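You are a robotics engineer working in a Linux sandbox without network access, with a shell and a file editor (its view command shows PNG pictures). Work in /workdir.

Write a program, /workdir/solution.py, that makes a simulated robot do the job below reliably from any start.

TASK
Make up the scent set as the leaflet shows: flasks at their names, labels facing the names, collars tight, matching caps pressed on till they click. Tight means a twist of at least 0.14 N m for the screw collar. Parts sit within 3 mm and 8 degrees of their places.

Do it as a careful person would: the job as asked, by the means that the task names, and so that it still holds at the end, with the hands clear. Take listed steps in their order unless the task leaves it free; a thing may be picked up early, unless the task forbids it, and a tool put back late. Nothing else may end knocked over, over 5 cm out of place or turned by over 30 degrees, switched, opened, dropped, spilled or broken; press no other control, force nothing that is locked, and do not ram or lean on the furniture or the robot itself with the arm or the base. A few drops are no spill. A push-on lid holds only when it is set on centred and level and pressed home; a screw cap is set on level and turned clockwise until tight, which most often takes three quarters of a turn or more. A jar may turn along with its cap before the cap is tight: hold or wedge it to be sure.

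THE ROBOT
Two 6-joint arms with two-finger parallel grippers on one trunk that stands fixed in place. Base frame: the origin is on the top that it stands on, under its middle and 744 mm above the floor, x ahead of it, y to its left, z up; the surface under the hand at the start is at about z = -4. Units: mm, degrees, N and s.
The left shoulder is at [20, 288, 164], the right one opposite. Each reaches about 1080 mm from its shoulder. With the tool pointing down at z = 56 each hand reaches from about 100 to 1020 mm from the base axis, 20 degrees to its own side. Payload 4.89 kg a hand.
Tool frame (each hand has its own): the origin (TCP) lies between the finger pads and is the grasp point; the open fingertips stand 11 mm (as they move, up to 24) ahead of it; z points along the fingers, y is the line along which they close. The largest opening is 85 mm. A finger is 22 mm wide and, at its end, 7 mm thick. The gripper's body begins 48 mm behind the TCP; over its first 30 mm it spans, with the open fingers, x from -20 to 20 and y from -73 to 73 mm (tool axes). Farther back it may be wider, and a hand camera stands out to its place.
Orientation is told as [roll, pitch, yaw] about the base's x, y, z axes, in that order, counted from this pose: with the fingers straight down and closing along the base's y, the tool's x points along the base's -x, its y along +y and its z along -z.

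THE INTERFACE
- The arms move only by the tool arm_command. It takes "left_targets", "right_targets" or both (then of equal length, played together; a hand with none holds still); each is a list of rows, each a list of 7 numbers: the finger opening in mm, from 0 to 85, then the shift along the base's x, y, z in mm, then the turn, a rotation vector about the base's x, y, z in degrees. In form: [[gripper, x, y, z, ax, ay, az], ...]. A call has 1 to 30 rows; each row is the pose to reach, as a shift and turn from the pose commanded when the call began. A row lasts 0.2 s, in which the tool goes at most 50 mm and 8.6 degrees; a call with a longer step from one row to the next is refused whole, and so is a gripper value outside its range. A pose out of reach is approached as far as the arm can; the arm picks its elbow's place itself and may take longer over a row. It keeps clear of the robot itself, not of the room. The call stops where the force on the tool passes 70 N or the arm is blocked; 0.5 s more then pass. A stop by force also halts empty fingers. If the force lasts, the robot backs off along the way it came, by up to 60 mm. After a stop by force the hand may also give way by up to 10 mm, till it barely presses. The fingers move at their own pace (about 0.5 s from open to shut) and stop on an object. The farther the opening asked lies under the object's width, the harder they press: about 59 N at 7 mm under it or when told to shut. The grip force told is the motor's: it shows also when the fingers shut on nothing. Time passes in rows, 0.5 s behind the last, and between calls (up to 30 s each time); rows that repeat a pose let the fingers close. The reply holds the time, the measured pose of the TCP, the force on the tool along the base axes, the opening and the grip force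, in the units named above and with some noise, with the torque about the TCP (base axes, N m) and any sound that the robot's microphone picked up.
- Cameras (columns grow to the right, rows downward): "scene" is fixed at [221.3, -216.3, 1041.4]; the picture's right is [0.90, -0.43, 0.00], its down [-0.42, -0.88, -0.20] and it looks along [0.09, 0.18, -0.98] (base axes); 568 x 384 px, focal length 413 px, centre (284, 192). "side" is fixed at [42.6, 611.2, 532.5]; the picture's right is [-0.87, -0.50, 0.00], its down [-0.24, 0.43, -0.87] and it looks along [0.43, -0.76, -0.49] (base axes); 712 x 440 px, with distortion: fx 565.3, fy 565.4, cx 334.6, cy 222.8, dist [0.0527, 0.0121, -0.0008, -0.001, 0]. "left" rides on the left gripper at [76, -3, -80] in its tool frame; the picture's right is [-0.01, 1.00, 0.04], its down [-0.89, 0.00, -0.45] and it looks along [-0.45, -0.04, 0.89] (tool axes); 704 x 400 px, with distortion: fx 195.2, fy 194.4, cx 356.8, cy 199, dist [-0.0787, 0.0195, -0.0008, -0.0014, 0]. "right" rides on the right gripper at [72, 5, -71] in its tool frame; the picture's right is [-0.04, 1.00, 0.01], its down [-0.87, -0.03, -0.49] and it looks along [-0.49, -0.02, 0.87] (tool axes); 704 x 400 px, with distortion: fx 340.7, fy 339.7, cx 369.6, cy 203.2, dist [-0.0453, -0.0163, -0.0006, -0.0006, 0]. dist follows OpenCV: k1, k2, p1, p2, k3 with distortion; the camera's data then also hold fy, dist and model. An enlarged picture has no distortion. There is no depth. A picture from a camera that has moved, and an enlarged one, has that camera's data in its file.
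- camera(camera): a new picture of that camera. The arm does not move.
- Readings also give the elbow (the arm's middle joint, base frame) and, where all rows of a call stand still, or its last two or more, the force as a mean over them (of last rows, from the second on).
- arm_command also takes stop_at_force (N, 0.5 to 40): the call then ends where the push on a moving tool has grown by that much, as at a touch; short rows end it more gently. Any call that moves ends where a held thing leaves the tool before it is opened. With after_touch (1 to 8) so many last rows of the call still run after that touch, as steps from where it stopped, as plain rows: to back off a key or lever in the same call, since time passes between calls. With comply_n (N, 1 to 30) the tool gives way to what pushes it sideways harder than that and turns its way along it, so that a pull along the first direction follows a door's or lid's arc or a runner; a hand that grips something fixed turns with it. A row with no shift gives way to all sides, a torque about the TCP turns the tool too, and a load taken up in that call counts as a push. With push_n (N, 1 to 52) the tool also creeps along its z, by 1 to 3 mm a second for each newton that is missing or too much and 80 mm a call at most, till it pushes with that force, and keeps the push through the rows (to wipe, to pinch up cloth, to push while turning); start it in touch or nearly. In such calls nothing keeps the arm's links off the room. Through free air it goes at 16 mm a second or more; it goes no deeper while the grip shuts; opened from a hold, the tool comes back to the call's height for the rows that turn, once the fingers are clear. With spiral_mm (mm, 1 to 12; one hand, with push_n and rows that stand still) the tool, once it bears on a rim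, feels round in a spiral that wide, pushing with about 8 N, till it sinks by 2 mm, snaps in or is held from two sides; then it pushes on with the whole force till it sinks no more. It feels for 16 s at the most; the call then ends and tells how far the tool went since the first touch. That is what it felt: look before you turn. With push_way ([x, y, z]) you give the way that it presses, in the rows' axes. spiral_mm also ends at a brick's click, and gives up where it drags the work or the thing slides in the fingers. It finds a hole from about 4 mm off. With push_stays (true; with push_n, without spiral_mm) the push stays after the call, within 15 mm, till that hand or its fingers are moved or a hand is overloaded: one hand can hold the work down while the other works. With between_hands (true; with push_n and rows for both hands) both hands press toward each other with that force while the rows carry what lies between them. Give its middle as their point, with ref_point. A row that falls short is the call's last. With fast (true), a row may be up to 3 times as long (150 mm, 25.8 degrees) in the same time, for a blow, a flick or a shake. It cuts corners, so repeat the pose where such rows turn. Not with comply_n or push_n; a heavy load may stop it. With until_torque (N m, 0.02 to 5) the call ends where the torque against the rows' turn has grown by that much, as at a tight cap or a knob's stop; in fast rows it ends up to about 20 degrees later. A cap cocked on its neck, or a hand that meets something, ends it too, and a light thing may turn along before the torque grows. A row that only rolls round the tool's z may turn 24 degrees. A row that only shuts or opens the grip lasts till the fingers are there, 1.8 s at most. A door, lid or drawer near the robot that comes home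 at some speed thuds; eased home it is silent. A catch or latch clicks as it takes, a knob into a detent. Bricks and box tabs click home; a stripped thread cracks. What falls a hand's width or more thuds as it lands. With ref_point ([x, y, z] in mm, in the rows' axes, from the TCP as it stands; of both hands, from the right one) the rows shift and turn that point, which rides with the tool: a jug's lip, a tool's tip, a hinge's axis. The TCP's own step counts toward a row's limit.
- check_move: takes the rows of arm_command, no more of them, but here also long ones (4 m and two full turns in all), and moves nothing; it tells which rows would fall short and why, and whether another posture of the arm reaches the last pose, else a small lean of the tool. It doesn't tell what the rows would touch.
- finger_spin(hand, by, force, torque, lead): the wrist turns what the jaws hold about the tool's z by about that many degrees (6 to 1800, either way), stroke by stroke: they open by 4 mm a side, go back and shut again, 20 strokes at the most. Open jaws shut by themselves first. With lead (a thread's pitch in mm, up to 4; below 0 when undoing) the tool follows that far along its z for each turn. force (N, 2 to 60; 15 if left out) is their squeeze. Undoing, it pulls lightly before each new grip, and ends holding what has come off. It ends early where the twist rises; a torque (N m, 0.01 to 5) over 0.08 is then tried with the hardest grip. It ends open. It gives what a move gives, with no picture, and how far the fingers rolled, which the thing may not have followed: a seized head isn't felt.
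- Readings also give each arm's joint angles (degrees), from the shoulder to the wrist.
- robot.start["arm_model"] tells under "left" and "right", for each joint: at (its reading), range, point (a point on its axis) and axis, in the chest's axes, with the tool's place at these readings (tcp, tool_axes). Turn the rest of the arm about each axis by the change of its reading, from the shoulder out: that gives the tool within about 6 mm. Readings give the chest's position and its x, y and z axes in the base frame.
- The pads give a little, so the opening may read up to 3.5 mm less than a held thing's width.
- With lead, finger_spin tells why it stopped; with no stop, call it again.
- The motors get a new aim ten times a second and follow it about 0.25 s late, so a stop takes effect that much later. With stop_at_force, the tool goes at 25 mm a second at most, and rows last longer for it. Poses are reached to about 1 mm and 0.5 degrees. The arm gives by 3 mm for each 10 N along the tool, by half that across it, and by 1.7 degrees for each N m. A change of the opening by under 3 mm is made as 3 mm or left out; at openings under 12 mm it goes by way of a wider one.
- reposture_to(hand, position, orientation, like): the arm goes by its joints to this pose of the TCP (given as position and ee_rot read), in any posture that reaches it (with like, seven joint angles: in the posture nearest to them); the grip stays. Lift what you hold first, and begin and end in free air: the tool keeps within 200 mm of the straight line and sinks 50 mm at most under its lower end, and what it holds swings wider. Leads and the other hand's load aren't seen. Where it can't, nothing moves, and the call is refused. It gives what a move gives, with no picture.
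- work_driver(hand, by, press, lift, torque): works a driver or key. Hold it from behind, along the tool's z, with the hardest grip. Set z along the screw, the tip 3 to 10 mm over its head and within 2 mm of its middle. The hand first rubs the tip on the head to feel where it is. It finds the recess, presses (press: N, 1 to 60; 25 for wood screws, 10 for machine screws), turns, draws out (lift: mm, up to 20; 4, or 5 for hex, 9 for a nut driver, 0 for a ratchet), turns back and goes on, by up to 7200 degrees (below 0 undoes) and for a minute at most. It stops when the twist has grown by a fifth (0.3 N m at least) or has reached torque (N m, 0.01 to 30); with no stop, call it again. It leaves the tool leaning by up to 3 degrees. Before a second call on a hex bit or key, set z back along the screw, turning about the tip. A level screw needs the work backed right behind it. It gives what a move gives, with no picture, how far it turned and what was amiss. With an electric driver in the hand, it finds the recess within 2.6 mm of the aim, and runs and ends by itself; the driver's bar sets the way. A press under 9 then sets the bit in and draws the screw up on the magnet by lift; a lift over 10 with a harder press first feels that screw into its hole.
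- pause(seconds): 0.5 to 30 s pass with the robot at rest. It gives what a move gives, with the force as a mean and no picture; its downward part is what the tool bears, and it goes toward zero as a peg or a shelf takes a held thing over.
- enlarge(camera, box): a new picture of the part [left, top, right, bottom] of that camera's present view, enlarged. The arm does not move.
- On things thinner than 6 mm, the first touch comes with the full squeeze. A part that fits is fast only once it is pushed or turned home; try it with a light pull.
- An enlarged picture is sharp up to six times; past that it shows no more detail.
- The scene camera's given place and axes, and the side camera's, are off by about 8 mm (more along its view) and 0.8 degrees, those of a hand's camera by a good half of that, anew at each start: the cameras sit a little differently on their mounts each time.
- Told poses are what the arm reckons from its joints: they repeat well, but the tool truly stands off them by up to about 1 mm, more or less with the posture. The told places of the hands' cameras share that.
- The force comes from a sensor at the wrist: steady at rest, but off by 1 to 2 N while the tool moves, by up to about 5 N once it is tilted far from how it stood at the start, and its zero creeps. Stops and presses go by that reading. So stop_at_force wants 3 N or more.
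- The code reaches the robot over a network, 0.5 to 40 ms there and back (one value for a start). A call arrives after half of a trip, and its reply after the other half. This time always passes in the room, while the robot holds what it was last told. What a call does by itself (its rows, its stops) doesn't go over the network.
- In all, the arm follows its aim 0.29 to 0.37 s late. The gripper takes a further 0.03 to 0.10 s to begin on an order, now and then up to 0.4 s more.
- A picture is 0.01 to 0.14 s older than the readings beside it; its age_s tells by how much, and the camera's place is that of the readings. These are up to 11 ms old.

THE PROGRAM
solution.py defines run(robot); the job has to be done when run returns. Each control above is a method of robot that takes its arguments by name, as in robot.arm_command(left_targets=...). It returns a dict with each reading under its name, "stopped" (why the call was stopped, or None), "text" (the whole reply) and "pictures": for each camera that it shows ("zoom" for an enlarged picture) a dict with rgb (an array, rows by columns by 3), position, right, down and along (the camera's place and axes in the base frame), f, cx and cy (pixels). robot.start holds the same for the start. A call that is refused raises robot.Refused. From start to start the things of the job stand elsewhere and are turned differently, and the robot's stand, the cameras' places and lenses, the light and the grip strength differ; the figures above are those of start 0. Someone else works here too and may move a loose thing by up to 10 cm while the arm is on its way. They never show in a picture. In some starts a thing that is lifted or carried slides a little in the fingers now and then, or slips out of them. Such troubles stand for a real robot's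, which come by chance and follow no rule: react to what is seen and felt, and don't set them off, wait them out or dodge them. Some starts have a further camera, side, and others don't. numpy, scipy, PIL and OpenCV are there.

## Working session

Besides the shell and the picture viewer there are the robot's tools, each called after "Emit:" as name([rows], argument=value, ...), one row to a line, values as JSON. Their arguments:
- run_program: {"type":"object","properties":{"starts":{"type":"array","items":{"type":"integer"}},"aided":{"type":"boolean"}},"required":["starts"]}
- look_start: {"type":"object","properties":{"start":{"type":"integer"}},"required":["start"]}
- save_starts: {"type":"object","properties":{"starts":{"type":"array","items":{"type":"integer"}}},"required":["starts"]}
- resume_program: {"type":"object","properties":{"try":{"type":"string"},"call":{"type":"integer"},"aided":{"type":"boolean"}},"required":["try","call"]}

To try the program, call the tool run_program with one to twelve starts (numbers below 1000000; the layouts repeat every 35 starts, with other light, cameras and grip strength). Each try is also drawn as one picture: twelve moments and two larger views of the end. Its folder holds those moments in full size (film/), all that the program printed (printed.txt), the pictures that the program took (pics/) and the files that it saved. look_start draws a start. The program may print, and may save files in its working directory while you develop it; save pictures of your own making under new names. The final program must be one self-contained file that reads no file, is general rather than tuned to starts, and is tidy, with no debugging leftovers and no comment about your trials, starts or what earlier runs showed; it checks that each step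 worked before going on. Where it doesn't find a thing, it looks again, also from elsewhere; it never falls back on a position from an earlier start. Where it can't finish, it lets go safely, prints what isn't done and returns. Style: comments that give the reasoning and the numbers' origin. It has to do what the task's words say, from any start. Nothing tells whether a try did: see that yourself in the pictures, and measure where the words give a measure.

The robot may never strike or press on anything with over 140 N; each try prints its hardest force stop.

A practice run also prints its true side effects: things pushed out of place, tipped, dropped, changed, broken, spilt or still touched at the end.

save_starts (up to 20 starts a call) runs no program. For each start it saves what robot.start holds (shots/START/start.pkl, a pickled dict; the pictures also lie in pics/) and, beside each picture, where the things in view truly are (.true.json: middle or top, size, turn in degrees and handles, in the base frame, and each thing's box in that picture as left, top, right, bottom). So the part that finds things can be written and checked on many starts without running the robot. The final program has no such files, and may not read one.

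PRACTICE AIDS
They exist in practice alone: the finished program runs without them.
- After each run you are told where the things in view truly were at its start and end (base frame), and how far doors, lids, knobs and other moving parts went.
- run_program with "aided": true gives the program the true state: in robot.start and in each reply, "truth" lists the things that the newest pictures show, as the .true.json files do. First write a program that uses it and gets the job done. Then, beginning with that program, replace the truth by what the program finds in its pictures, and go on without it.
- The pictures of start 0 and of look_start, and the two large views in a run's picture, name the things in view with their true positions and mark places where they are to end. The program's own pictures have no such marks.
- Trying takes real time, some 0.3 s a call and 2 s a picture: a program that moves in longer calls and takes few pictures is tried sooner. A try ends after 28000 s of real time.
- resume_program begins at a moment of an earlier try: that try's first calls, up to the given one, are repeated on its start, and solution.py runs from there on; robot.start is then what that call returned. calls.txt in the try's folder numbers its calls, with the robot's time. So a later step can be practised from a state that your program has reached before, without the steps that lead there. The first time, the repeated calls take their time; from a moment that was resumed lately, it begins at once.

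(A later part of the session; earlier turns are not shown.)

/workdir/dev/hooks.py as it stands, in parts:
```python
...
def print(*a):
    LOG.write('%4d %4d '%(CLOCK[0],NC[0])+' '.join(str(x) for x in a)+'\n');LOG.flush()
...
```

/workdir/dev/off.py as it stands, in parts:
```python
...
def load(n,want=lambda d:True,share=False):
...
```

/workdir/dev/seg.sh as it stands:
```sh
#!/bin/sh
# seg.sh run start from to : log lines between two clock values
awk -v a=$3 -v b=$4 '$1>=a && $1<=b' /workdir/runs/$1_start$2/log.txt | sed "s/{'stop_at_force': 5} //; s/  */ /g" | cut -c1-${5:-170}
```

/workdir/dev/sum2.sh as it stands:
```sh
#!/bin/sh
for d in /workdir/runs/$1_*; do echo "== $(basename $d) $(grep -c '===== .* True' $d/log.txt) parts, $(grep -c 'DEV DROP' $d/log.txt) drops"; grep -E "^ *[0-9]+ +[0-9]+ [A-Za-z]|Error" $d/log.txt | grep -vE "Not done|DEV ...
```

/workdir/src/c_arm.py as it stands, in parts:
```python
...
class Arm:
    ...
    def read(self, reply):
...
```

Emit:
run_program(starts=[165,168,169,171,175,176,177,178,179,180], aided=true)

```text
start 165: the program ran to its end; ended at 1848 s after 1918 calls; force stops 0; side effects: none; picture: runs/040_start165/film.png
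truly, at the start (base frame, mm): rose flask middle [368.0, 374.0, 23.0], turned -114.0 degrees; spray pump middle [448.0, 268.0, 44.0], turned -75.0 degrees; violet flask middle [271.0, 189.0, 34.0], turned -116.0 degrees; spray pump middle [443.0, 222.0, 44.0], turned -96.0 degrees; lime flask middle [348.0, 180.0, 34.0], turned -61.0 degrees; spray pump middle [438.0, 175.0, 44.0], turned -96.0 degrees; amber flask middle [244.0, 300.0, 34.0], turned 176.0 degrees; spray pump middle [433.0, 129.0, 44.0], turned -96.0 degrees; screw collar middle [227.0, -172.0, 11.0], turned -96.0 degrees; pink flask cap middle [433.0, -239.0, 15.0], turned -30.0 degrees; screw collar middle [220.0, -232.0, 11.0], turned -96.0 degrees; purple flask cap middle [429.0, -171.0, 15.0], turned 168.0 degrees; screw collar middle [332.0, -149.0, 11.0], turned -21.0 degrees; green flask cap middle [361.0, -397.0, 5.0], turned -50.0 degrees; screw collar middle [284.0, -314.0, 11.0], turned 152.0 degrees; orange flask cap middle [357.0, -250.0, 15.0], turned 123.0 degrees
truly, at the end (base frame, mm): rose flask middle [284.0, 95.0, 43.0], turned -96.0 degrees; spray pump middle [277.0, 32.0, 61.0], turned -150.0 degrees; violet flask middle [277.0, 32.0, 43.0], turned -96.0 degrees; spray pump middle [425.0, 248.0, 11.0], turned 161.0 degrees; lime flask middle [270.0, -31.0, 43.0], turned -96.0 degrees; spray pump middle [284.0, 95.0, 61.0], turned -36.0 degrees; amber flask middle [263.0, -94.0, 43.0], turned -96.0 degrees; spray pump middle [269.0, -30.0, 61.0], turned 174.0 degrees; screw collar middle [227.0, -172.0, 11.0], turned -96.0 degrees; pink flask cap middle [433.0, -239.0, 15.0], turned -30.0 degrees; screw collar middle [220.0, -232.0, 11.0], turned -96.0 degrees; purple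 flask cap middle [429.0, -171.0, 15.0], turned 168.0 degrees; screw collar middle [332.0, -149.0, 11.0], turned -21.0 degrees; green flask cap middle [361.0, -397.0, 5.0], turned -50.0 degrees; screw collar middle [284.0, -314.0, 11.0], turned 152.0 degrees; orange flask cap middle [357.0, -250.0, 15.0], turned 123.0 degrees

start 168: the program ran to its end; ended at 1989 s after 2030 calls; force stops 0; side effects: none; picture: runs/040_start168/film.png
truly, at the start (base frame, mm): rose flask middle [357.0, 313.0, 44.0], turned 165.0 degrees; spray pump middle [476.0, 318.0, 54.0], turned -96.0 degrees; violet flask middle [290.0, 236.0, 44.0], turned -116.0 degrees; spray pump middle [470.0, 269.0, 54.0], turned 39.0 degrees; lime flask middle [370.0, 227.0, 44.0], turned -61.0 degrees; spray pump middle [465.0, 221.0, 54.0], turned 97.0 degrees; amber flask middle [194.0, 307.0, 33.0], turned 78.0 degrees; spray pump middle [459.0, 172.0, 54.0], turned 129.0 degrees; screw collar middle [243.0, -141.0, 20.0], turned -96.0 degrees; pink flask cap middle [270.0, -225.0, 24.0], turned 90.0 degrees; screw collar middle [468.0, -55.0, 20.0], turned -174.0 degrees; purple flask cap middle [256.0, -270.0, 24.0], turned -81.0 degrees; screw collar middle [310.0, -149.0, 20.0], turned -96.0 degrees; green flask cap middle [350.0, -114.0, 24.0], turned -132.0 degrees; screw collar middle [382.0, -298.0, 20.0], turned -177.0 degrees; orange flask cap middle [400.0, -202.0, 24.0], turned 93.0 degrees
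truly, at the end (base frame, mm): rose flask middle [303.0, 138.0, 53.0], turned -96.0 degrees; spray pump middle [296.0, 72.0, 72.0], turned -51.0 degrees; violet flask middle [295.0, 72.0, 53.0], turned -96.0 degrees; spray pump middle [496.0, 314.0, 18.0], turned -7.0 degrees; lime flask middle [288.0, 7.0, 53.0], turned -97.0 degrees; spray pump middle [303.0, 137.0, 72.0], turned 159.0 degrees; amber flask middle [281.0, -59.0, 53.0], turned -96.0 degrees; spray pump middle [288.0, 7.0, 72.0], turned -95.0 degrees; screw collar middle [243.0, -141.0, 20.0], turned -96.0 degrees; pink flask cap middle [270.0, -225.0, 24.0], turned 90.0 degrees; screw collar middle [468.0, -55.0, 20.0], turned -174.0 degrees; purple flask cap middle [256.0, -270.0, 24.0], turned -81.0 degrees; screw collar middle [310.0, -149.0, 20.0], turned -96.0 degrees; green flask cap middle [350.0, -114.0, 24.0], turned -132.0 degrees; screw collar middle [382.0, -298.0, 20.0], turned -177.0 degrees; orange flask cap middle [400.0, -202.0, 24.0], turned 93.0 degrees

start 169: the program ran to its end; ended at 1098 s after 1000 calls; force stops 0; side effects: none; picture: runs/040_start169/film.png
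truly, at the start (base frame, mm): rose flask middle [348.0, 207.0, 38.0], turned 128.0 degrees; spray pump middle [468.0, 133.0, 48.0], turned -3.0 degrees; violet flask middle [283.0, 51.0, 38.0], turned -116.0 degrees; spray pump middle [463.0, 85.0, 48.0], turned -96.0 degrees; lime flask middle [363.0, 42.0, 38.0], turned -61.0 degrees; spray pump middle [457.0, 36.0, 48.0], turned -16.0 degrees; amber flask middle [226.0, 182.0, 27.0], turned -115.0 degrees; spray pump middle [452.0, -12.0, 48.0], turned -96.0 degrees; screw collar middle [236.0, -325.0, 14.0], turned -96.0 degrees; pink flask cap middle [298.0, -438.0, 18.0], turned -15.0 degrees; screw collar middle [200.0, -440.0, 14.0], turned -119.0 degrees; purple flask cap middle [385.0, -456.0, 18.0], turned -93.0 degrees; screw collar middle [303.0, -332.0, 14.0], turned -96.0 degrees; green flask cap middle [357.0, -193.0, 18.0], turned -147.0 degrees; screw collar middle [296.0, -395.0, 14.0], turned -96.0 degrees; orange flask cap middle [348.0, -335.0, 18.0], turned 33.0 degrees
truly, at the end (base frame, mm): rose flask middle [296.0, -46.0, 47.0], turned -96.0 degrees; spray pump middle [288.0, -111.0, 66.0], turned 146.0 degrees; violet flask middle [288.0, -111.0, 47.0], turned -96.0 degrees; spray pump middle [281.0, -176.0, 66.0], turned 112.0 degrees; lime flask middle [281.0, -177.0, 47.0], turned -96.0 degrees; spray pump middle [296.0, -47.0, 66.0], turned 44.0 degrees; amber flask middle [274.0, -243.0, 47.0], turned -96.0 degrees; spray pump middle [275.0, -244.0, 66.0], turned -126.0 degrees; screw collar middle [236.0, -325.0, 14.0], turned -96.0 degrees; pink flask cap middle [298.0, -438.0, 18.0], turned -15.0 degrees; screw collar middle [200.0, -440.0, 14.0], turned -119.0 degrees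; purple flask cap middle [385.0, -456.0, 18.0], turned -93.0 degrees; screw collar middle [303.0, -332.0, 14.0], turned -96.0 degrees; green flask cap middle [357.0, -193.0, 18.0], turned -147.0 degrees; screw collar middle [296.0, -395.0, 14.0], turned -96.0 degrees; orange flask cap middle [348.0, -335.0, 18.0], turned 33.0 degrees

start 171: the program ran to its end; ended at 1254 s after 3082 calls; force stops 0; side effects: none; picture: runs/040_start171/film.png
truly, at the start (base frame, mm): rose flask middle [262.0, 504.0, 10.0], turned -170.0 degrees; spray pump middle [419.0, 419.0, 49.0], turned 47.0 degrees; violet flask middle [156.0, 379.0, 27.0], turned -71.0 degrees; spray pump middle [423.0, 371.0, 49.0], turned -85.0 degrees; lime flask middle [334.0, 310.0, 38.0], turned -50.0 degrees; spray pump middle [427.0, 323.0, 49.0], turned 129.0 degrees; amber flask middle [214.0, 407.0, 38.0], turned 22.0 degrees; spray pump middle [430.0, 275.0, 49.0], turned -85.0 degrees; screw collar middle [280.0, -71.0, 15.0], turned -85.0 degrees; pink flask cap middle [442.0, -164.0, 19.0], turned 106.0 degrees; screw collar middle [433.0, 78.0, 15.0], turned 85.0 degrees; purple flask cap middle [278.0, -168.0, 19.0], turned 103.0 degrees; screw collar middle [347.0, -65.0, 15.0], turned -85.0 degrees; green flask cap middle [424.0, -105.0, 19.0], turned -174.0 degrees; screw collar middle [352.0, -128.0, 15.0], turned -85.0 degrees; orange flask cap middle [391.0, 54.0, 19.0], turned -121.0 degrees
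truly, at the end (base frame, mm): rose flask middle [285.0, 212.0, 48.0], turned -86.0 degrees; spray pump middle [407.0, 349.0, 15.0], turned -25.0 degrees; violet flask middle [156.0, 379.0, 27.0], turned -71.0 degrees; spray pump middle [295.0, 81.0, 66.0], turned -72.0 degrees; lime flask middle [296.0, 81.0, 48.0], turned -85.0 degrees; spray pump middle [285.0, 212.0, 66.0], turned 174.0 degrees; amber flask middle [301.0, 16.0, 48.0], turned -86.0 degrees; spray pump middle [301.0, 16.0, 66.0], turned -175.0 degrees; screw collar middle [280.0, -71.0, 15.0], turned -85.0 degrees; pink flask cap middle [442.0, -164.0, 19.0], turned 106.0 degrees; screw collar middle [433.0, 78.0, 15.0], turned 85.0 degrees; purple flask cap middle [278.0, -168.0, 19.0], turned 103.0 degrees; screw collar middle [347.0, -65.0, 15.0], turned -85.0 degrees; green flask cap middle [424.0, -105.0, 19.0], turned -174.0 degrees; screw collar middle [352.0, -128.0, 15.0], turned -85.0 degrees; orange flask cap middle [391.0, 54.0, 19.0], turned -121.0 degrees

start 175: the program ran to its end; ended at 1290 s after 1168 calls; force stops 0; side effects: none; picture: runs/040_start175/film.png
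truly, at the start (base frame, mm): rose flask middle [338.0, 209.0, 41.0], turned -140.0 degrees; spray pump middle [454.0, 157.0, 51.0], turned -91.0 degrees; violet flask middle [276.0, 59.0, 41.0], turned -111.0 degrees; spray pump middle [453.0, 108.0, 51.0], turned -129.0 degrees; lime flask middle [357.0, 57.0, 41.0], turned -56.0 degrees; spray pump middle [452.0, 59.0, 51.0], turned -113.0 degrees; amber flask middle [184.0, 140.0, 30.0], turned 101.0 degrees; spray pump middle [451.0, 11.0, 51.0], turned -91.0 degrees; screw collar middle [263.0, -321.0, 17.0], turned -91.0 degrees; pink flask cap middle [438.0, -334.0, 21.0], turned 105.0 degrees; screw collar middle [261.0, -385.0, 17.0], turned -91.0 degrees; purple flask cap middle [410.0, -386.0, 21.0], turned -123.0 degrees; screw collar middle [331.0, -323.0, 17.0], turned -91.0 degrees; green flask cap middle [351.0, -427.0, 21.0], turned -45.0 degrees; screw collar middle [423.0, -474.0, 17.0], turned -22.0 degrees; orange flask cap middle [474.0, -202.0, 21.0], turned 150.0 degrees
truly, at the end (base frame, mm): rose flask middle [298.0, -38.0, 50.0], turned -91.0 degrees; spray pump middle [296.0, -171.0, 69.0], turned -31.0 degrees; violet flask middle [297.0, -104.0, 50.0], turned -91.0 degrees; spray pump middle [298.0, -38.0, 69.0], turned 59.0 degrees; lime flask middle [295.0, -170.0, 50.0], turned -91.0 degrees; spray pump middle [297.0, -105.0, 69.0], turned -119.0 degrees; amber flask middle [294.0, -236.0, 50.0], turned -91.0 degrees; spray pump middle [294.0, -235.0, 69.0], turned -153.0 degrees; screw collar middle [263.0, -321.0, 17.0], turned -91.0 degrees; pink flask cap middle [438.0, -334.0, 21.0], turned 105.0 degrees; screw collar middle [261.0, -385.0, 17.0], turned -91.0 degrees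; purple flask cap middle [410.0, -386.0, 21.0], turned -123.0 degrees; screw collar middle [331.0, -323.0, 17.0], turned -91.0 degrees; green flask cap middle [351.0, -427.0, 21.0], turned -45.0 degrees; screw collar middle [423.0, -474.0, 17.0], turned -22.0 degrees; orange flask cap middle [474.0, -202.0, 21.0], turned 150.0 degrees

start 176: the program ran to its end; ended at 1576 s after 1684 calls; force stops 0; side effects: none; picture: runs/040_start176/film.png
truly, at the start (base frame, mm): rose flask middle [355.0, 376.0, 27.0], turned -82.0 degrees; spray pump middle [445.0, 292.0, 48.0], turned -91.0 degrees; violet flask middle [273.0, 196.0, 37.0], turned -111.0 degrees; spray pump middle [444.0, 244.0, 48.0], turned -91.0 degrees; lime flask middle [351.0, 194.0, 37.0], turned -56.0 degrees; spray pump middle [443.0, 197.0, 48.0], turned -62.0 degrees; amber flask middle [197.0, 353.0, 27.0], turned 82.0 degrees; spray pump middle [442.0, 150.0, 48.0], turned -91.0 degrees; screw collar middle [261.0, -172.0, 14.0], turned -91.0 degrees; pink flask cap middle [368.0, -318.0, 18.0], turned 72.0 degrees; screw collar middle [261.0, -262.0, 14.0], turned -141.0 degrees; purple flask cap middle [448.0, -174.0, 18.0], turned 20.0 degrees; screw collar middle [327.0, -174.0, 14.0], turned -91.0 degrees; green flask cap middle [370.0, -124.0, 18.0], turned -62.0 degrees; screw collar middle [326.0, -235.0, 14.0], turned -91.0 degrees; orange flask cap middle [353.0, -205.0, 18.0], turned -109.0 degrees
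truly, at the end (base frame, mm): rose flask middle [294.0, 103.0, 47.0], turned -91.0 degrees; spray pump middle [463.0, 301.0, 14.0], turned -90.0 degrees; violet flask middle [293.0, 38.0, 47.0], turned -92.0 degrees; spray pump middle [292.0, -26.0, 65.0], turned -105.0 degrees; lime flask middle [292.0, -26.0, 47.0], turned -91.0 degrees; spray pump middle [294.0, 103.0, 65.0], turned -61.0 degrees; amber flask middle [290.0, -90.0, 47.0], turned -91.0 degrees; spray pump middle [293.0, 38.0, 65.0], turned -46.0 degrees; screw collar middle [261.0, -172.0, 14.0], turned -91.0 degrees; pink flask cap middle [368.0, -318.0, 18.0], turned 72.0 degrees; screw collar middle [261.0, -262.0, 14.0], turned -141.0 degrees; purple flask cap middle [448.0, -174.0, 18.0], turned 20.0 degrees; screw collar middle [327.0, -174.0, 14.0], turned -91.0 degrees; green flask cap middle [370.0, -124.0, 18.0], turned -62.0 degrees; screw collar middle [326.0, -235.0, 14.0], turned -91.0 degrees; orange flask cap middle [353.0, -205.0, 18.0], turned -109.0 degrees

start 177: the program ran to its end; ended at 1127 s after 1084 calls; force stops 0; side effects: none; picture: runs/040_start177/film.png
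truly, at the start (base frame, mm): rose flask middle [383.0, 398.0, 40.0], turned 17.0 degrees; spray pump middle [439.0, 347.0, 50.0], turned 103.0 degrees; violet flask middle [252.0, 354.0, 40.0], turned -66.0 degrees; spray pump middle [437.0, 300.0, 50.0], turned -106.0 degrees; lime flask middle [344.0, 252.0, 40.0], turned -57.0 degrees; spray pump middle [436.0, 253.0, 50.0], turned -92.0 degrees; amber flask middle [253.0, 450.0, 12.0], turned -176.0 degrees; spray pump middle [434.0, 206.0, 50.0], turned 110.0 degrees; screw collar middle [248.0, -113.0, 17.0], turned -92.0 degrees; pink flask cap middle [397.0, -191.0, 21.0], turned 171.0 degrees; screw collar middle [432.0, -99.0, 17.0], turned -159.0 degrees; purple flask cap middle [385.0, -43.0, 21.0], turned -148.0 degrees; screw collar middle [350.0, -153.0, 17.0], turned -24.0 degrees; green flask cap middle [391.0, -267.0, 21.0], turned 101.0 degrees; screw collar middle [312.0, -176.0, 17.0], turned -92.0 degrees; orange flask cap middle [228.0, -207.0, 21.0], turned -37.0 degrees
truly, at the end (base frame, mm): rose flask middle [286.0, 161.0, 49.0], turned -92.0 degrees; spray pump middle [283.0, 96.0, 67.0], turned 49.0 degrees; violet flask middle [283.0, 97.0, 49.0], turned -92.0 degrees; spray pump middle [282.0, 32.0, 67.0], turned 179.0 degrees; lime flask middle [281.0, 33.0, 49.0], turned -92.0 degrees; spray pump middle [286.0, 161.0, 67.0], turned -145.0 degrees; amber flask middle [278.0, -31.0, 49.0], turned -92.0 degrees; spray pump middle [279.0, -31.0, 67.0], turned 146.0 degrees; screw collar middle [248.0, -113.0, 17.0], turned -92.0 degrees; pink flask cap middle [397.0, -191.0, 21.0], turned 171.0 degrees; screw collar middle [432.0, -99.0, 17.0], turned -159.0 degrees; purple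 flask cap middle [385.0, -43.0, 21.0], turned -148.0 degrees; screw collar middle [350.0, -153.0, 17.0], turned -24.0 degrees; green flask cap middle [391.0, -267.0, 21.0], turned 101.0 degrees; screw collar middle [312.0, -176.0, 17.0], turned -92.0 degrees; orange flask cap middle [228.0, -207.0, 21.0], turned -37.0 degrees

start 178: the program ran to its end; ended at 1344 s after 1165 calls; force stops 0; side effects: none; picture: runs/040_start178/film.png
truly, at the start (base frame, mm): rose flask middle [301.0, 202.0, 44.0], turned 35.0 degrees; spray pump middle [449.0, 199.0, 55.0], turned -92.0 degrees; violet flask middle [267.0, 103.0, 44.0], turned -112.0 degrees; spray pump middle [447.0, 150.0, 55.0], turned 81.0 degrees; lime flask middle [349.0, 100.0, 44.0], turned -57.0 degrees; spray pump middle [445.0, 101.0, 55.0], turned -66.0 degrees; amber flask middle [249.0, 223.0, 44.0], turned 136.0 degrees; spray pump middle [443.0, 52.0, 55.0], turned -92.0 degrees; screw collar middle [247.0, -280.0, 21.0], turned -92.0 degrees; pink flask cap middle [434.0, -285.0, 25.0], turned 150.0 degrees; screw collar middle [291.0, -387.0, 21.0], turned 3.0 degrees; purple flask cap middle [321.0, -420.0, 25.0], turned -92.0 degrees; screw collar middle [398.0, -166.0, 21.0], turned -96.0 degrees; green flask cap middle [355.0, -499.0, 14.0], turned -56.0 degrees; screw collar middle [346.0, -241.0, 21.0], turned 131.0 degrees; orange flask cap middle [413.0, -374.0, 25.0], turned 64.0 degrees
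truly, at the end (base frame, mm): rose flask middle [287.0, 5.0, 54.0], turned -92.0 degrees; spray pump middle [284.0, -61.0, 73.0], turned 88.0 degrees; violet flask middle [285.0, -61.0, 54.0], turned -92.0 degrees; spray pump middle [283.0, -129.0, 73.0], turned -3.0 degrees; lime flask middle [282.0, -128.0, 54.0], turned -92.0 degrees; spray pump middle [288.0, 5.0, 73.0], turned -141.0 degrees; amber flask middle [279.0, -195.0, 54.0], turned -93.0 degrees; spray pump middle [279.0, -196.0, 73.0], turned 177.0 degrees; screw collar middle [247.0, -280.0, 21.0], turned -92.0 degrees; pink flask cap middle [434.0, -285.0, 25.0], turned 150.0 degrees; screw collar middle [291.0, -387.0, 21.0], turned 3.0 degrees; purple flask cap middle [321.0, -420.0, 25.0], turned -92.0 degrees; screw collar middle [398.0, -166.0, 21.0], turned -96.0 degrees; green flask cap middle [355.0, -499.0, 14.0], turned -56.0 degrees; screw collar middle [346.0, -241.0, 21.0], turned 131.0 degrees; orange flask cap middle [413.0, -374.0, 25.0], turned 64.0 degrees

start 179: the program ran to its end; ended at 2105 s after 1791 calls; force stops 0; side effects: none; picture: runs/040_start179/film.png
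truly, at the start (base frame, mm): rose flask middle [347.0, 304.0, 24.0], turned -23.0 degrees; spray pump middle [427.0, 200.0, 44.0], turned -89.0 degrees; violet flask middle [258.0, 98.0, 34.0], turned -109.0 degrees; spray pump middle [428.0, 152.0, 44.0], turned -89.0 degrees; lime flask middle [337.0, 99.0, 34.0], turned -54.0 degrees; spray pump middle [428.0, 105.0, 44.0], turned -89.0 degrees; amber flask middle [281.0, 215.0, 34.0], turned -82.0 degrees; spray pump middle [429.0, 58.0, 44.0], turned -89.0 degrees; screw collar middle [258.0, -271.0, 11.0], turned -89.0 degrees; pink flask cap middle [385.0, -268.0, 15.0], turned 140.0 degrees; screw collar middle [259.0, -333.0, 11.0], turned -89.0 degrees; purple flask cap middle [445.0, -161.0, 15.0], turned -6.0 degrees; screw collar middle [325.0, -270.0, 11.0], turned -89.0 degrees; green flask cap middle [399.0, -492.0, 5.0], turned 67.0 degrees; screw collar middle [326.0, -332.0, 11.0], turned -89.0 degrees; orange flask cap middle [395.0, -306.0, 15.0], turned 72.0 degrees
truly, at the end (base frame, mm): rose flask middle [282.0, 6.0, 44.0], turned -89.0 degrees; spray pump middle [284.0, -124.0, 62.0], turned -104.0 degrees; violet flask middle [283.0, -59.0, 44.0], turned -89.0 degrees; spray pump middle [355.0, 215.0, 9.0], turned -12.0 degrees; lime flask middle [283.0, -123.0, 44.0], turned -89.0 degrees; spray pump middle [281.0, 7.0, 62.0], turned -118.0 degrees; amber flask middle [285.0, -188.0, 44.0], turned -89.0 degrees; spray pump middle [282.0, -58.0, 62.0], turned -35.0 degrees; screw collar middle [258.0, -271.0, 11.0], turned -89.0 degrees; pink flask cap middle [385.0, -268.0, 15.0], turned 140.0 degrees; screw collar middle [259.0, -333.0, 11.0], turned -89.0 degrees; purple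 flask cap middle [445.0, -161.0, 15.0], turned -6.0 degrees; screw collar middle [325.0, -270.0, 11.0], turned -89.0 degrees; green flask cap middle [399.0, -492.0, 5.0], turned 67.0 degrees; screw collar middle [326.0, -332.0, 11.0], turned -89.0 degrees; orange flask cap middle [396.0, -306.0, 15.0], turned 72.0 degrees

start 180: the program ran to its end; ended at 2558 s after 2261 calls; force stops 0; side effects: none; picture: runs/040_start180/film.png
truly, at the start (base frame, mm): rose flask middle [302.0, 181.0, 27.0], turned 114.0 degrees; spray pump middle [441.0, 70.0, 48.0], turned 74.0 degrees; violet flask middle [249.0, 98.0, 38.0], turned 174.0 degrees; spray pump middle [438.0, 23.0, 48.0], turned -92.0 degrees; lime flask middle [344.0, -26.0, 38.0], turned -57.0 degrees; spray pump middle [436.0, -25.0, 48.0], turned -92.0 degrees; amber flask middle [225.0, 140.0, 38.0], turned 20.0 degrees; spray pump middle [434.0, -73.0, 48.0], turned -92.0 degrees; screw collar middle [244.0, -394.0, 15.0], turned -92.0 degrees; pink flask cap middle [426.0, -335.0, 19.0], turned -111.0 degrees; screw collar middle [241.0, -456.0, 15.0], turned -92.0 degrees; purple flask cap middle [353.0, -376.0, 19.0], turned -32.0 degrees; screw collar middle [342.0, -476.0, 15.0], turned 153.0 degrees; green flask cap middle [381.0, -543.0, 19.0], turned -84.0 degrees; screw collar middle [308.0, -459.0, 15.0], turned -92.0 degrees; orange flask cap middle [429.0, -427.0, 19.0], turned 165.0 degrees
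truly, at the end (base frame, mm): rose flask middle [283.0, -116.0, 47.0], turned -92.0 degrees; spray pump middle [327.0, 50.0, 13.0], turned -55.0 degrees; violet flask middle [280.0, -182.0, 47.0], turned -93.0 degrees; spray pump middle [278.0, -247.0, 65.0], turned 12.0 degrees; lime flask middle [278.0, -246.0, 47.0], turned -92.0 degrees; spray pump middle [283.0, -116.0, 65.0], turned -153.0 degrees; amber flask middle [275.0, -312.0, 47.0], turned -93.0 degrees; spray pump middle [281.0, -182.0, 65.0], turned -63.0 degrees; screw collar middle [244.0, -394.0, 15.0], turned -92.0 degrees; pink flask cap middle [426.0, -335.0, 19.0], turned -111.0 degrees; screw collar middle [241.0, -456.0, 15.0], turned -92.0 degrees; purple flask cap middle [353.0, -376.0, 19.0], turned -32.0 degrees; screw collar middle [342.0, -476.0, 15.0], turned 153.0 degrees; green flask cap middle [381.0, -543.0, 19.0], turned -84.0 degrees; screw collar middle [308.0, -459.0, 15.0], turned -92.0 degrees; orange flask cap middle [429.0, -427.0, 19.0], turned 165.0 degrees
```

```bash
cd /workdir && cat src/*.py > solution.py; dev/sum2.sh 040 12
```

```text
== 040_start165 7 parts, 5 drops
272  rose flask: the hand met something on its way down to the flask
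1375  amber pump: the left hand finds no pump that it can get at
1689  amber pump: the right hand finds no pump that it can get at
1830  amber pump: the left hand finds no pump that it can get at
1847  VERDICT [('spray pump', 3, [7.0, 65.0, 1.0], 0)] worst 64.6 tray moved d[-0.2 -0.9 -
== 040_start168 7 parts, 6 drops
1156  spy plan TypeError("'NoneType' object is not subscriptable")
1180  lime pump: the left hand finds no pump that it can get at
1242  spy plan TypeError("'NoneType' object is not subscriptable")
1266  amber pump: the left hand finds no pump that it can get at
1314  lime pump: the hand met something on its way down to the pump
1384  spy plan TypeError("'NoneType' object is not subscriptable")
1424  lime pump: the left hand finds no pump that it can get at
1444  spy plan TypeError("'NoneType' object is not subscriptable")
1498  amber pump: the left hand finds no pump that it can get at
1802  amber pump: the right hand finds no pump that it can get at
1980  amber pump: the left hand finds no pump that it can get at
1989  VERDICT [('spray pump', 3, [8.0, 66.0, 1.0], 0)] worst 65.5 tray moved d[0.2 0.1 0.0
== 040_start169 8 parts, 6 drops
== 040_start171 6 parts, 4 drops
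323  violet flask: the hand met something on its way down to the flask
434  spy plan TypeError("'NoneType' object is not subscriptable")
434  violet flask: the left hand finds no flask that it can get at
796  spy plan TypeError("'NoneType' object is not subscriptable")
796  violet flask: the left hand finds no flask that it can get at
895  spy plan TypeError("'NoneType' object is not subscriptable")
895  violet flask: the right hand finds no flask that it can get at
937  spy plan TypeError("'NoneType' object is not subscriptable")
937  violet flask: the left hand finds no flask that it can get at
1196  spy plan TypeError("'NoneType' object is not subscriptable")
1253  VERDICT [('violet flask', 1, [-133.0, 232.0, -19.0], 0), ('spray pump', 1, [-4.0, 65
== 040_start175 8 parts, 6 drops
181  violet flask: the flask is not seen in its place
397  lime flask: the fingers, 0 mm apart, don't hold the flask
686  amber flask: the hand met something on its way down to the flask
== 040_start176 7 parts, 5 drops
1062  amber pump: the left hand finds no pump that it can get at
1398  amber pump: the right hand finds no pump that it can get at
1563  amber pump: the left hand finds no pump that it can get at
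1576  VERDICT [('spray pump', 3, [2.0, 64.0, 1.0], 0)] worst 63.6 tray moved d[ 0.4 0.1 -0
== 040_start177 8 parts, 6 drops
== 040_start178 8 parts, 6 drops
802  lime pump: the pump can't be made out in the hand
1108  amber pump: the pump can't be made out in the hand
== 040_start179 7 parts, 6 drops
230  rose flask: the hand met something on its way down to the flask
1289  amber pump: the tray is no longer where it was
1661  amber pump: the pump has shifted
1865  amber pump: the tray is no longer where it was
2105  VERDICT [('spray pump', 3, [1.0, 64.0, 1.0], 0)] worst 64.0 tray moved d[-0.1 -0.0 0
== 040_start180 7 parts, 6 drops
1556  amber pump: the left hand gets no grasp that will fit the pump
1611  amber pump: the hand met something on its way down to the pump
1969  amber pump: the left hand gets no grasp that will fit the pump
2203  amber pump: the right hand gets no grasp that will fit the pump
2331  amber pump: the left arm stopped in row 19 (left hand): the held thing left the tool
2549  amber pump: the left hand gets no grasp that will fit the pump
2557  VERDICT [('spray pump', 3, [4.0, 64.0, -1.0], 0)] worst 64.4 tray moved d[ 0.6 -0.4 
```

```bash
cd /workdir && sed -i 's/^spy(Job,.plan.,lambda r,j,k,p,f,facing,room,tried:(/spy(Job,"plan",lambda r,j,k,p,f,facing,room,tried:("none",tried) if r is None else (/' dev/hooks.py && grep -c '"none"' dev/hooks.py; dev/seg.sh 040 171 270 440 150 | grep -v "identify.* 0\.[0-4][0-9] "; dev/seg.sh 040 171 740 800 150; dev/seg.sh 040 171 896 940 150; echo; dev/seg.sh 035 171 760 862 150
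```

```text
1
 272 269 > [285.2, 212.1, 64.8] F [0.1, -0.2, 0.8] w 32.8 {'stopped': 'touch'}
 272 269 feel flask try 0 gap 0.6 
 279 276 see_fitted v55 0.90 d[0.6 0.1 0.0] r[0.0 0.0 0.7]
 279 276 inspect [0.6 0.0 0.0]
 279 276 finish ===== flask 0 True real 313
 290 364 identify flask violet [56, 58] [155.6 372.0 10.6] 0.77 [156.3 378.5 -6.6] h18.6 t0.3
 298 375 identify flask violet [56, 58, 60] [155.6 372.0 10.6] 0.75 [156.3 378.7 -6.4] h18.6 t0.1
 311 504 plan [170.3 371.8 46.0] y-26 l44 cost 6.4 span 46 -> [380.1 196.0 56.1] y-66 l44 False
 323 509 > [196.6, 359.0, 86.4] F [-2.8, -1.4, 0.2] w 85.2 {'stopped': 'touch'}
 323 509 violet flask: the hand met something on its way down to the flask
 356 635 identify flask violet [70, 72] [156.4 378.7 21.3] 0.74 [155.7 379.2 -6.0] h17.9 t1.2
 364 644 identify flask violet [70, 72, 74] [156.4 378.7 21.3] 0.73 [156.0 379.1 -6.5] h18.8 t0.5
 378 788 plan [168.9 369.9 45.9] y145 l44 cost 8.6 span 45 -> [395.4 157.4 56.1] y85 l44 False
 383 792 flask v76 0.83 d[-0.7 0.4 0.0] r[-0.0 -0.0 -0.5]
 388 793 > [186.0, 358.2, 77.5] F [-1.9, -0.5, -1.2] w 85.2 {'stopped': 'touch'}
 388 793 violet flask: the hand met something on its way down to the flask
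 427 920 identify flask violet [84, 86] [156.1 378.9 21.2] 0.74 [155.2 379.9 -6.6] h17.5 t1.1
 434 929 identify flask violet [84, 86, 88] [156.1 378.9 21.2] 0.73 [156.8 378.5 -6.4] h18.0 t0.3
 434 1097 spy plan TypeError("'NoneType' object is not subscriptable")
 434 1097 violet flask: the left hand finds no flask that it can get at
 748 1393 pick v140 0.81 d[-0.1 0.2 0.0]
 748 1393 pick w 33.2 held [ 0.2 0.1 50.9]
 753 1396 see_in_hand v141 0.95 d[-0.1 0.1 0.1] r[-0.2 -0.4 -0.0]
 758 1398 > [301.2, 16.1, 64.2] F [0.3, -0.2, 0.8] w 32.8 {'stopped': 'touch'}
 758 1398 feel flask try 0 gap 0.3 
 765 1405 see_fitted v142 0.94 d[0.4 0.3 0.0] r[ 0.0 0.0 -0.9]
 765 1405 inspect [0.5 0.2 0.0]
 765 1405 finish ===== flask 3 True real 1066
 767 1409 match_tray 143 [292.6 114.7 28.4] h4.9 t0.0 0.80
 788 1525 identify flask violet [150, 152] [156.6 378.5 21.3] 0.77 [157.3 378.1 -5.8] h18.5 t0.3
 796 1534 identify flask violet [150, 152, 154] [156.6 378.5 21.3] 0.72 [155.5 379.1 -6.4] h22.1 t1.0
 796 1872 spy plan TypeError("'NoneType' object is not subscriptable")
 796 1872 violet flask: the left hand finds no flask that it can get at
 909 2173 match_tray 169 [292.3 114.1 28.4] h4.9 t0.0 0.81
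 930 2287 identify flask violet [176, 178] [155.5 378.2 22.0] 0.72 [155.4 379.5 -6.1] h17.7 t1.4
 937 2302 identify flask violet [176, 178, 180] [155.5 378.2 22.0] 0.73 [156.4 378.4 -6.2] h18.4 t0.1
 937 2798 spy plan TypeError("'NoneType' object is not subscriptable")
 937 2798 violet flask: the left hand finds no flask that it can get at

 761 1276 identify flask violet [162, 164] [156.4 378.6 21.5] 0.76 [155.4 379.4 -6.3] h17.4 t1.1
 768 1289 identify flask violet [162, 164, 166] [156.4 378.6 21.5] 0.73 [155.7 379.2 -6.5] h18.8 t0.8
 794 1778 plan [169.9 372.1 46.0] y154 l44 cost 2.1 span 46 -> [335.6 322.5 56.7] y-86 l44 False
 809 1785 pick v169 0.81 d[ 0.4 0.1 -0.4]
 809 1785 pick w 46.4 held [25.9 0.0 48.4]
 827 1790 > [335.4, 322.8, 57.0] F [-1.0, -2.1, 2.6] w 46.4 {'stopped': 'touch'}
 839 1803 identify flask violet [170, 172] [336.4 307.9 31.9] 0.81 [336.9 307.3 4.6] h48.6 t0.3
 844 1807 plan [336.7 307.3 55.7] y-41 l0 cost 0.0 span 32 -> [290.2 147.1 111.9] y-175 l0 True
 856 1814 pick v175 0.98 d[ 0.1 -0.3 0.0]
 856 1814 pick w 32.8 held [ 0.1 -0.4 51.3]
 858 1815 > {} [326.1, 271.6, 185.8] F [0.7, 0.6, 0.6] w 42.3 {'heard': 'thud'}
 860 1816 violet flask: DEV DROP at [326.1 271.6 185.8]
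```

```bash
cd /workdir && dev/seg.sh 040 179 1230 2105 150 | grep -v "identify.* 0\.[0-4][0-9] \|pick v\|pump v[0-9]* 0\.[6-9]\|touch" | head -60; echo; dev/seg.sh 040 180 1330 2560 150 | grep -E "plan|pump:"
```

```text
1230 1088 pick w 7.6 held [-43.8 -0.4 11.4]
1250 1105 identify pump pale [244, 246] [389.8 -91.6 10.0] 0.65 [ 399.0 -147.2 16.5] h-170.1 t97.5
1262 1109 plan [384.7 -64.8 27.6] y100 l44 cost 0.0 span 12 -> [ 262.0 -182.4 189.4] y-14 l54 True
1283 1119 pick w 11.2 held [51.7 -1.2 66.5]
1289 1122 see_in_hand v250 0.63 d[-0.6 0.3 0.8] r[ 0.0 -0.8 -0.0]
1289 1122 tray v250 0.00 d[0.0 0.0 0.0]
1289 1122 amber pump: the tray is no longer where it was
1320 1139 match_tray 251 [282.2 -91.0 25.5] h0.7 t0.0 0.63
1337 1173 identify pump pale [258, 260] [388.9 -87.9 8.6] 0.62 [ 398.4 -147.3 18.8] h-170.3 t99.8
1349 1178 plan [ 391.6 -107.6 25.9] y-80 l0 cost 1.8 span 12 -> [ 393.5 -111.6 23.4] y-80 l10 False
1365 1187 pick w 7.6 held [-42.7 -0.7 7.4]
1385 1204 identify pump pale [264, 266] [389.6 -92.1 12.6] 0.66 [ 400.1 -146.4 15.9] h-169.7 t98.2
1396 1209 plan [386.7 -72.8 27.2] y-80 l15 cost 0.0 span 12 -> [387.7 -78.2 31.4] y-80 l7 False
1414 1218 pick w 11.2 held [-72.2 -0.2 31.5]
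1434 1235 identify pump pale [270, 272] [390.1 -92.7 7.4] 0.65 [ 400.6 -148.2 15.1] h-169.5 t96.3
1446 1239 plan [385.3 -65.7 27.6] y101 l44 cost 0.0 span 12 -> [ 262.4 -182.9 189.9] y-14 l52 True
1461 1248 pick w 11.2 held [52.3 -0.3 67.2]
1467 1251 see_in_hand v276 0.68 d[-6.1 0.5 7.6] r[-0.1 -7.7 0.1]
1467 1251 tray v276 0.00 d[0.0 0.0 0.0]
1467 1251 amber pump: the tray is no longer where it was
1499 1268 match_tray 277 [281.9 -91.4 25.5] h0.7 t0.0 0.63
1518 1302 identify pump pale [284, 286] [389.9 -89.0 9.8] 0.62 [ 401.2 -147.3 13.1] h-169.2 t96.7
1530 1307 plan [ 393.5 -106.9 24.2] y101 l0 cost 3.8 span 12 -> [297.6 161.9 25.4] y-59 l7 False
1544 1316 pick w 7.6 held [41.0 -0.4 12.4]
1566 1333 identify pump pale [290, 292] [308.9 143.7 9.3] 0.70 [275.6 195.8 20.4] h32.0 t100.0
1578 1337 plan [319.5 125.4 28.3] y-58 l44 cost 0.3 span 12 -> [ 261.6 -183.2 188.3] y-14 l56 True
1595 1346 pick w 11.2 held [52.8 0.3 60.7]
1601 1349 see_in_hand v296 0.74 d[-1.7 0.4 4.8] r[-0.1 -4.1 0.2]
1601 1349 tray v296 0.00 d[0.0 0.0 0.0]
1601 1349 amber pump: the tray is no longer where it was
1627 1365 match_tray 297 [282.4 -90.9 25.5] h0.7 t0.0 0.64
1643 1399 identify pump pale [304, 306] [307.2 145.3 10.9] 0.67 [272.8 197.0 20.4] h32.6 t100.4
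1654 1403 plan [317.4 127.1 27.7] y-57 l44 cost 0.0 span 12 -> [ 262.1 -182.7 188.1] y-14 l56 True
1661 1407 amber pump: the pump has shifted
1673 1417 match_tray 309 [282.1 -91.3 25.5] h0.8 t0.0 0.63
1689 1451 identify pump pale [316, 318] [305.0 146.7 9.4] 0.70 [272.9 197.4 19.9] h32.4 t99.9
1701 1456 plan [294.4 163.4 26.9] y-58 l0 cost 0.0 span 12 -> [296.3 162.7 23.4] y-58 l10 False
1717 1465 pick w 7.6 held [40.7 -0.5 7.1]
1734 1482 identify pump pale [322, 324] [308.1 144.1 12.8] 0.67 [279.0 193.9 19.4] h34.7 t99.7
1747 1491 plan [321.2 132.9 28.8] y-55 l15 cost 0.0 span 12 -> [310.7 143.1 31.3] y-75 l5 False
1763 1500 pick w 11.2 held [68.8 -0.4 28.6]
1783 1517 identify pump pale [328, 330] [307.8 153.5 9.9] 0.72 [292.6 210.5 17.8] h14.4 t98.3
1791 1530 plan [302.6 171.1 26.9] y104 l0 cost 0.0 span 12 -> [302.7 165.0 24.5] y104 l8 False
1809 1539 pick w 7.6 held [-43.8 0.1 9.2]
1829 1556 identify pump pale [334, 336] [307.4 147.2 11.3] 0.66 [293.5 201.8 15.6] h14.9 t97.3
1841 1566 plan [314.9 120.9 27.1] y-75 l44 cost 0.0 span 12 -> [ 262.0 -183.1 189.4] y-14 l53 True
1859 1575 pick w 11.2 held [52.4 -1.1 66.9]
1865 1578 see_in_hand v340 0.69 d[ 3.4 0.5 -4.2] r[-0.0 4.2 0.0]
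1865 1578 tray v340 0.00 d[0.0 0.0 0.0]
1865 1578 amber pump: the tray is no longer where it was
1890 1594 match_tray 341 [282.1 -91.0 25.5] h0.7 t0.0 0.64
1906 1628 identify pump pale [348, 350] [308.6 143.9 9.2] 0.61 [294.2 201.6 15.3] h14.5 t97.0
1918 1643 plan [313.0 128.9 28.2] y105 l15 cost 0.0 span 12 -> [386.7 -77.7 31.6] y-75 l8 False
1933 1652 pick w 11.2 held [-71.3 -0.3 31.7]
1958 1670 identify pump pale [354, 356] [390.0 -92.0 8.3] 0.71 [ 405.0 -148.4 9.1] h-165.1 t90.1
1969 1675 plan [385.3 -74.3 28.7] y105 l15 cost 0.0 span 12 -> [361.1 153.4 29.4] y-175 l15 False
1989 1685 pick w 11.2 held [68.4 -0.5 38.5]
2035 1726 match_tray 372 [282.1 -90.7 25.5] h0.6 t0.0 0.62
2051 1760 identify pump pale [379, 381] [351.9 203.6 3.0] 0.77 [362.2 254.6 8.9] h-11.3 t90.2
2059 1764 plan [345.6 171.9 27.4] y-101 l44 cost 0.9 span 12 -> [ 265.0 -183.4 192.3] y-14 l46 True

1361 1180 plan [315.8 -41.9 30.3] y-55 l0 cost 1.7 span 12 -> [281.6 -14.9 29.4] y45 l8 False
1416 1231 plan [279.9 -9.2 29.7] y-136 l0 cost 2.7 span 12 -> [349.4 59.0 28.8] y84 l8 False
1470 1272 plan [348.8 15.4 33.0] y-96 l30 cost 0.0 span 12 -> [ 389.9 -231.6 36.9] y104 l22 False
1528 1331 plan [ 388.1 -229.4 33.0] y-76 l30 cost 0.0 span 12 -> [ 389.5 -231.6 36.9] y-76 l23 False
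1556 1346 amber pump: the left hand gets no grasp that will fit the pump
1599 1393 plan [ 387.1 -223.6 28.9] y104 l57 cost 2.7 span 12 -> [ 260.1 -302.1 197.7] y-32 l35 True
1611 1398 amber pump: the hand met something on its way down to the pump
1654 1447 plan [ 387.9 -228.2 32.9] y104 l30 cost 0.0 span 12 -> [ 386.3 -237.3 34.4] y84 l29 False
1706 1478 plan [ 385.4 -237.8 32.6] y86 l30 cost 0.5 span 12 -> [354.4 -17.4 33.8] y166 l31 False
1811 1572 plan [349.3 -35.2 33.2] y-66 l30 cost 0.0 span 12 -> [350.9 32.1 36.9] y14 l23 False
1927 1687 plan [375.5 23.1 32.4] y15 l15 cost 0.0 span 12 -> [303.5 -9.2 35.9] y-125 l8 False
1969 1708 amber pump: the left hand gets no grasp that will fit the pump
2011 1762 plan [284.6 -37.0 32.7] y55 l15 cost 0.0 span 12 -> [ 377.6 -123.3 29.9] y-85 l23 False
2067 1812 plan [ 381.1 -170.8 32.6] y-86 l30 cost 0.0 span 12 -> [ 371.5 -166.8 36.2] y-86 l22 False
2124 1862 plan [ 368.0 -126.7 32.9] y94 l15 cost 4.7 span 12 -> [ 371.4 -260.9 30.6] y74 l22 False
2177 1911 plan [ 369.2 -269.5 29.9] y74 l0 cost 0.0 span 12 -> [ 369.8 -266.0 29.0] y74 l7 False
2203 1926 amber pump: the right hand gets no grasp that will fit the pump
2247 1978 plan [ 371.7 -259.3 32.8] y-105 l30 cost 0.0 span 12 -> [324.6 57.0 30.9] y-145 l37 False
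2307 2036 plan [282.9 27.0 33.1] y-144 l30 cost 6.0 span 12 -> [313.2 49.5 36.8] y36 l23 False
2331 2048 amber pump: the left arm stopped in row 19 (left hand): the held thing left the tool; the commanded pose is now the measured one
2377 2108 plan [298.2 3.4 30.6] y-66 l0 cost 1.4 span 12 -> [345.3 30.4 29.6] y-146 l7 False
2428 2166 plan [314.3 9.6 32.9] y-146 l15 cost 0.0 span 12 -> [347.0 29.3 35.6] y-146 l9 False
2474 2197 plan [372.5 46.6 31.0] y34 l0 cost 1.6 span 12 -> [326.3 41.2 29.0] y34 l8 False
2520 2237 plan [331.6 44.0 33.1] y34 l30 cost 0.0 span 12 -> [334.4 55.6 31.5] y34 l36 False
2549 2252 amber pump: the left hand gets no grasp that will fit the pump
```

```bash
cd /workdir && for s in 165 168 169 171 175 176 177 178 179 180; do python - $s <<'E'
import json,sys,re
s=sys.argv[1];d=json.load(open(f'/workdir/runs/040_start{s}/pics/000_left.json'))
L=open(f'/workdir/runs/040_start{s}/log.txt').read()
print(s,round(d.get('f',d.get('fx'))),re.findall(r'l([3-5]\d) True',L))
E
done; sed -n '/^class View/,/def edges/p' src/b_view.py; sed -n '/^def locate/,/^def /p' src/*.py; sed -n '/^def standing_pumps/,/^def identify/p' src/e_see.py | head -75; dev/seg.sh 040 178 770 803; dev/seg.sh 040 178 1080 1109
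```

```text
165 196 ['30', '54']
168 271 ['54', '30', '30', '54']
169 250 ['40', '53', '30']
171 217 []
175 224 ['46', '30', '55']
176 208 []
177 233 []
178 216 ['30', '46', '30', '52', '38', '53', '53', '52']
179 340 ['30', '30', '54', '52', '56', '56', '53', '46']
180 242 ['30', '48', '32', '35']
class View:
    """An undistorted picture from a hand's camera."""

    def __init__(self, picture, arm):
        self.arm, self.told = arm, camera_pose(picture)
        fingers = Shape(finger_pieces(arm.width), spacing=100)
        self.blockers = [(fingers, self.told @ inverse(arm.mount))]
        self.f, self.centre = picture["f"], np.array([picture["cx"], picture["cy"]]) - 0.5
        self.rgb = cv2.GaussianBlur(picture["rgb"].astype(np.float32), (0, 0), 0.8)
        self.size = np.array(self.rgb.shape[1::-1])

    def behind(self, things):
        """The same view, minding that these (shape, frame) pairs hide what is behind them."""
        view = copy.copy(self)
        view.blockers = self.blockers + things
        return view

    @cached_property
    def hsv(self):
        return cv2.split(cv2.cvtColor(self.rgb / self.arm.white, cv2.COLOR_RGB2HSV))

    @property
    def camera(self):
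        return self.told @ self.arm.camera_error

    @property
    def eye(self):
        return self.camera[:3, 3]

    def project(self, points):
        seen = apply(inverse(self.camera), points)
        return seen[..., :2] / np.maximum(seen[..., 2:], 1) * self.f + self.centre

    def pixels_per_mm(self, points):
        return self.f / np.maximum((points - self.eye) @ self.camera[:3, 2], 1)

    def at_height(self, pixel, z):
        ray = self.camera[:3, :3] @ [*((pixel - self.centre) / self.f), 1]
        return self.eye + ray * (z - self.eye[2]) / ray[2]

    def sees(self, points):
        pixels = self.project(points)
        seen = ((pixels > 3) & (pixels < self.size - 4)).all(1)
        for shape, frame in self.blockers:
            back = inverse(frame)
            seen[seen] = ~shape.hides(apply(back, points[seen]), apply(back, self.eye), 0.7)
        return seen

    def unblocked(self):
        """A mask of the pixels that nothing known hides, without the picture's border."""
        blocked = np.any([self.silhouette(*thing) for thing in self.blockers], axis=0)
        return np.pad(np.float32(~blocked)[1:-1, 1:-1], 1)

    def sample(self, image, pixels):
        maps = np.array(pixels, np.float32).reshape(len(pixels), -1, 2)
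        values = cv2.remap(image, maps, None, cv2.INTER_LINEAR, borderMode=cv2.BORDER_REPLICATE)
        return values.reshape(pixels.shape[:-1] + image.shape[2:])

    def colours_at(self, points):
        return self.sample(self.rgb, self.project(points)) / self.arm.white

    def silhouette(self, shape, frame, zoom=1.0, corner=(0, 0), size=None):
        mask = np.zeros((self.size if size is None else size)[::-1], np.uint8)
        for piece in shape.pieces:
            pixels = (self.project(apply(frame, piece)) + 0.5) * zoom - 0.5 - corner
            hull = cv2.convexHull(np.round(np.clip(pixels, -9999, 9999) * 16).astype(np.int32))
            cv2.fillConvexPoly(mask, hull, 1, shift=4)
        return mask

    def edges(self, shape, frame, reach):
def locate(view, name, shape, frame):
    """Where a thing stands that is known to a few millimetres, and to its height exactly."""
    support, frame = fit_nearby([view], shape, frame, [2, 2, 0, 0, 0, 1, 0], each_way(3, 3))
    if support < 0.5:
        raise Failed(f"the {name} is no longer where it was")
    return frame


def straightened(kind, frame):
def standing_pumps(views, floor):
    """Pumps mirror the rack's colour, but their flange and top show as two circles.
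    In the rack they hang 2.5 mm above the mat."""
    flanges, hearts, tops = (plane(floor, z + 2.5) for z in (57.5, PUMP.heart, PUMP.top - 0.5))
    return summits(np.sqrt(circles(views, flanges, 8.7) * circles(views, tops, 5.7)), hearts)


def fallen_pumps(views, floor):
    """A pump that lies is a pale streak, under 16 mm wide, with bare ground on both sides.
    The scores are scaled to match those of standing_pumps: 0.3 is about the most by chance."""
    points, streaks, count = plane(floor, 2), 0, 0
    for view in views:
        layers = np.dstack([view.unblocked(), bare_ground(view), tinted(view, "pale")])
        seen, ground, pale = cv2.split(view.sample(layers, view.project(points)))
        streak = cv2.morphologyEx(ground, cv2.MORPH_BLACKHAT, np.ones((11, 11)))
        streaks, count = streaks + seen * streak * pale, count + seen
    return summits(2.4 * blurred(streaks / np.maximum(count, 2), 12), points)


def crossing(eyes, points):
    """The place nearest to the lines from the eyes through the points, and its worst miss."""
    across = [np.eye(3) - np.outer(way, way) for way in unit(np.subtract(points, eyes))]
    place = np.linalg.solve(sum(across), sum(a @ eye for a, eye in zip(across, eyes)))
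    return place, max(length(a @ (place - eye)) for a, eye in zip(across, eyes))


def showing(kind, frame):
    """The shape to look for: the rack or a flask hides a standing pump's tube."""
    return PUMP_HEAD if kind is PUMP and frame[2, 2] > 0.8 else kind.shape


def rough_poses(views, evidences, kind, point, attitudes):
    """Each attitude, placed where its silhouette best covers the evidence in all views."""
    frames = [pose(point, axes) @ pose(-UP * kind.heart) for axes in attitudes]
    shape = showing(kind, frames[0])
    middle, poses = shape.points.mean(0), []
    reach = 45 if kind is FLASK else 22  # the small parts have look-alikes 38 mm away
    slid = [slide(view, shape, frames, evidence, reach) for view, evidence in zip(views, evidences)]
    for frame, matches in zip(frames, zip(*slid)):
        place, miss = crossing([view.eye for view in views],
                               [apply(match, middle) for _, match in matches])
        score = np.mean([score for score, _ in matches]) - miss / 50
        poses.append((score, shifted(frame, place - apply(frame, middle))))
    return ranked(poses)


def banded(views, cap):
    """From 0 to 1, how plainly a gold band shows near the cap's open end."""
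    contrasts = []
    for view in views:
        band, wall = (apply(cap, ring(13.45, z)) for z in (2.4, 8))
        facing = (unit(band - band.mean(0)) * unit(view.eye - band)).sum(1) > 0.2
        a, b = view.colours_at(band), view.colours_at(wall)
        contrasts += list(length((a - b) / (a + b + 20))[facing & view.sees(band)])
    return min(np.mean(contrasts or [0]) / 0.15, 1)


def necked(views, flask):
    """Whether the flask's neck is at this end. End for end its body fits just as well, but then
    under a quarter of the neck's outline has edges, against a half or more."""
    hits = [(edges.strength * (np.abs(edges.misses(flask)) < 0.5))[edges.points[:, 2] > 57]
            for view in views if (edges := view.edges(FLASK.shape, flask, 0.6))]
    return np.concatenate([[0], *hits]).mean() > 0.35


def attitude_groups(kind):
    """Lists of like attitudes: first standing and lying, then propped up on something."""
    spins = range(0, 90, 22) if kind is FLASK else [0]
    quarters = range(0, 360, 90)
    plain = [([0], 0, range(0, 90, 10) if kind is FLASK else [0])]
    plain += [(range(yaw, yaw + 90, 9), 90, [0]) for yaw in quarters]
    if kind is not PUMP:  # the others can stand on their heads
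        plain.append(([0], 180, spins))
    propped = [(range(yaw, yaw + 90, 23), tilt, spins) for tilt in (20, 45, 70) for yaw in quarters]
    for groups in (plain, propped):
 774 718 plan [343.7 158.3 37.2] y-170 l44 cost 1.5 span 12 -> [ 261.1 -122.2 204.9] y-17 l52 True
 784 723 pump v173 0.75 d[-0.3 0.0 0.0]
 791 726 pick v174 0.64 d[-0.3 -0.6 -0.3]
 795 728 pick w 11.5 held [53.7 -0.1 68.2]
 802 731 see_in_hand v175 0.45 d[-0.6 -0.6 1.5] r[ 0.2 -1.2 -0.2]
 802 731 lime pump: the pump can't be made out in the hand
1081 964 plan [340.0 125.3 37.2] y-162 l44 cost 0.0 span 12 -> [ 258.1 -188.9 204.7] y-17 l53 True
1091 969 pump v228 0.74 d[-0.1 0.1 0.0]
1098 972 pick v229 0.67 d[-0.1 -0.5 -0.1]
1102 974 pick w 11.5 held [53.4 -0.8 68.1]
1108 977 see_in_hand v230 0.49 d[ 0.6 0.2 -0.0] r[ 0.0 0.3 -0.0]
1108 977 amber pump: the pump can't be made out in the hand
```

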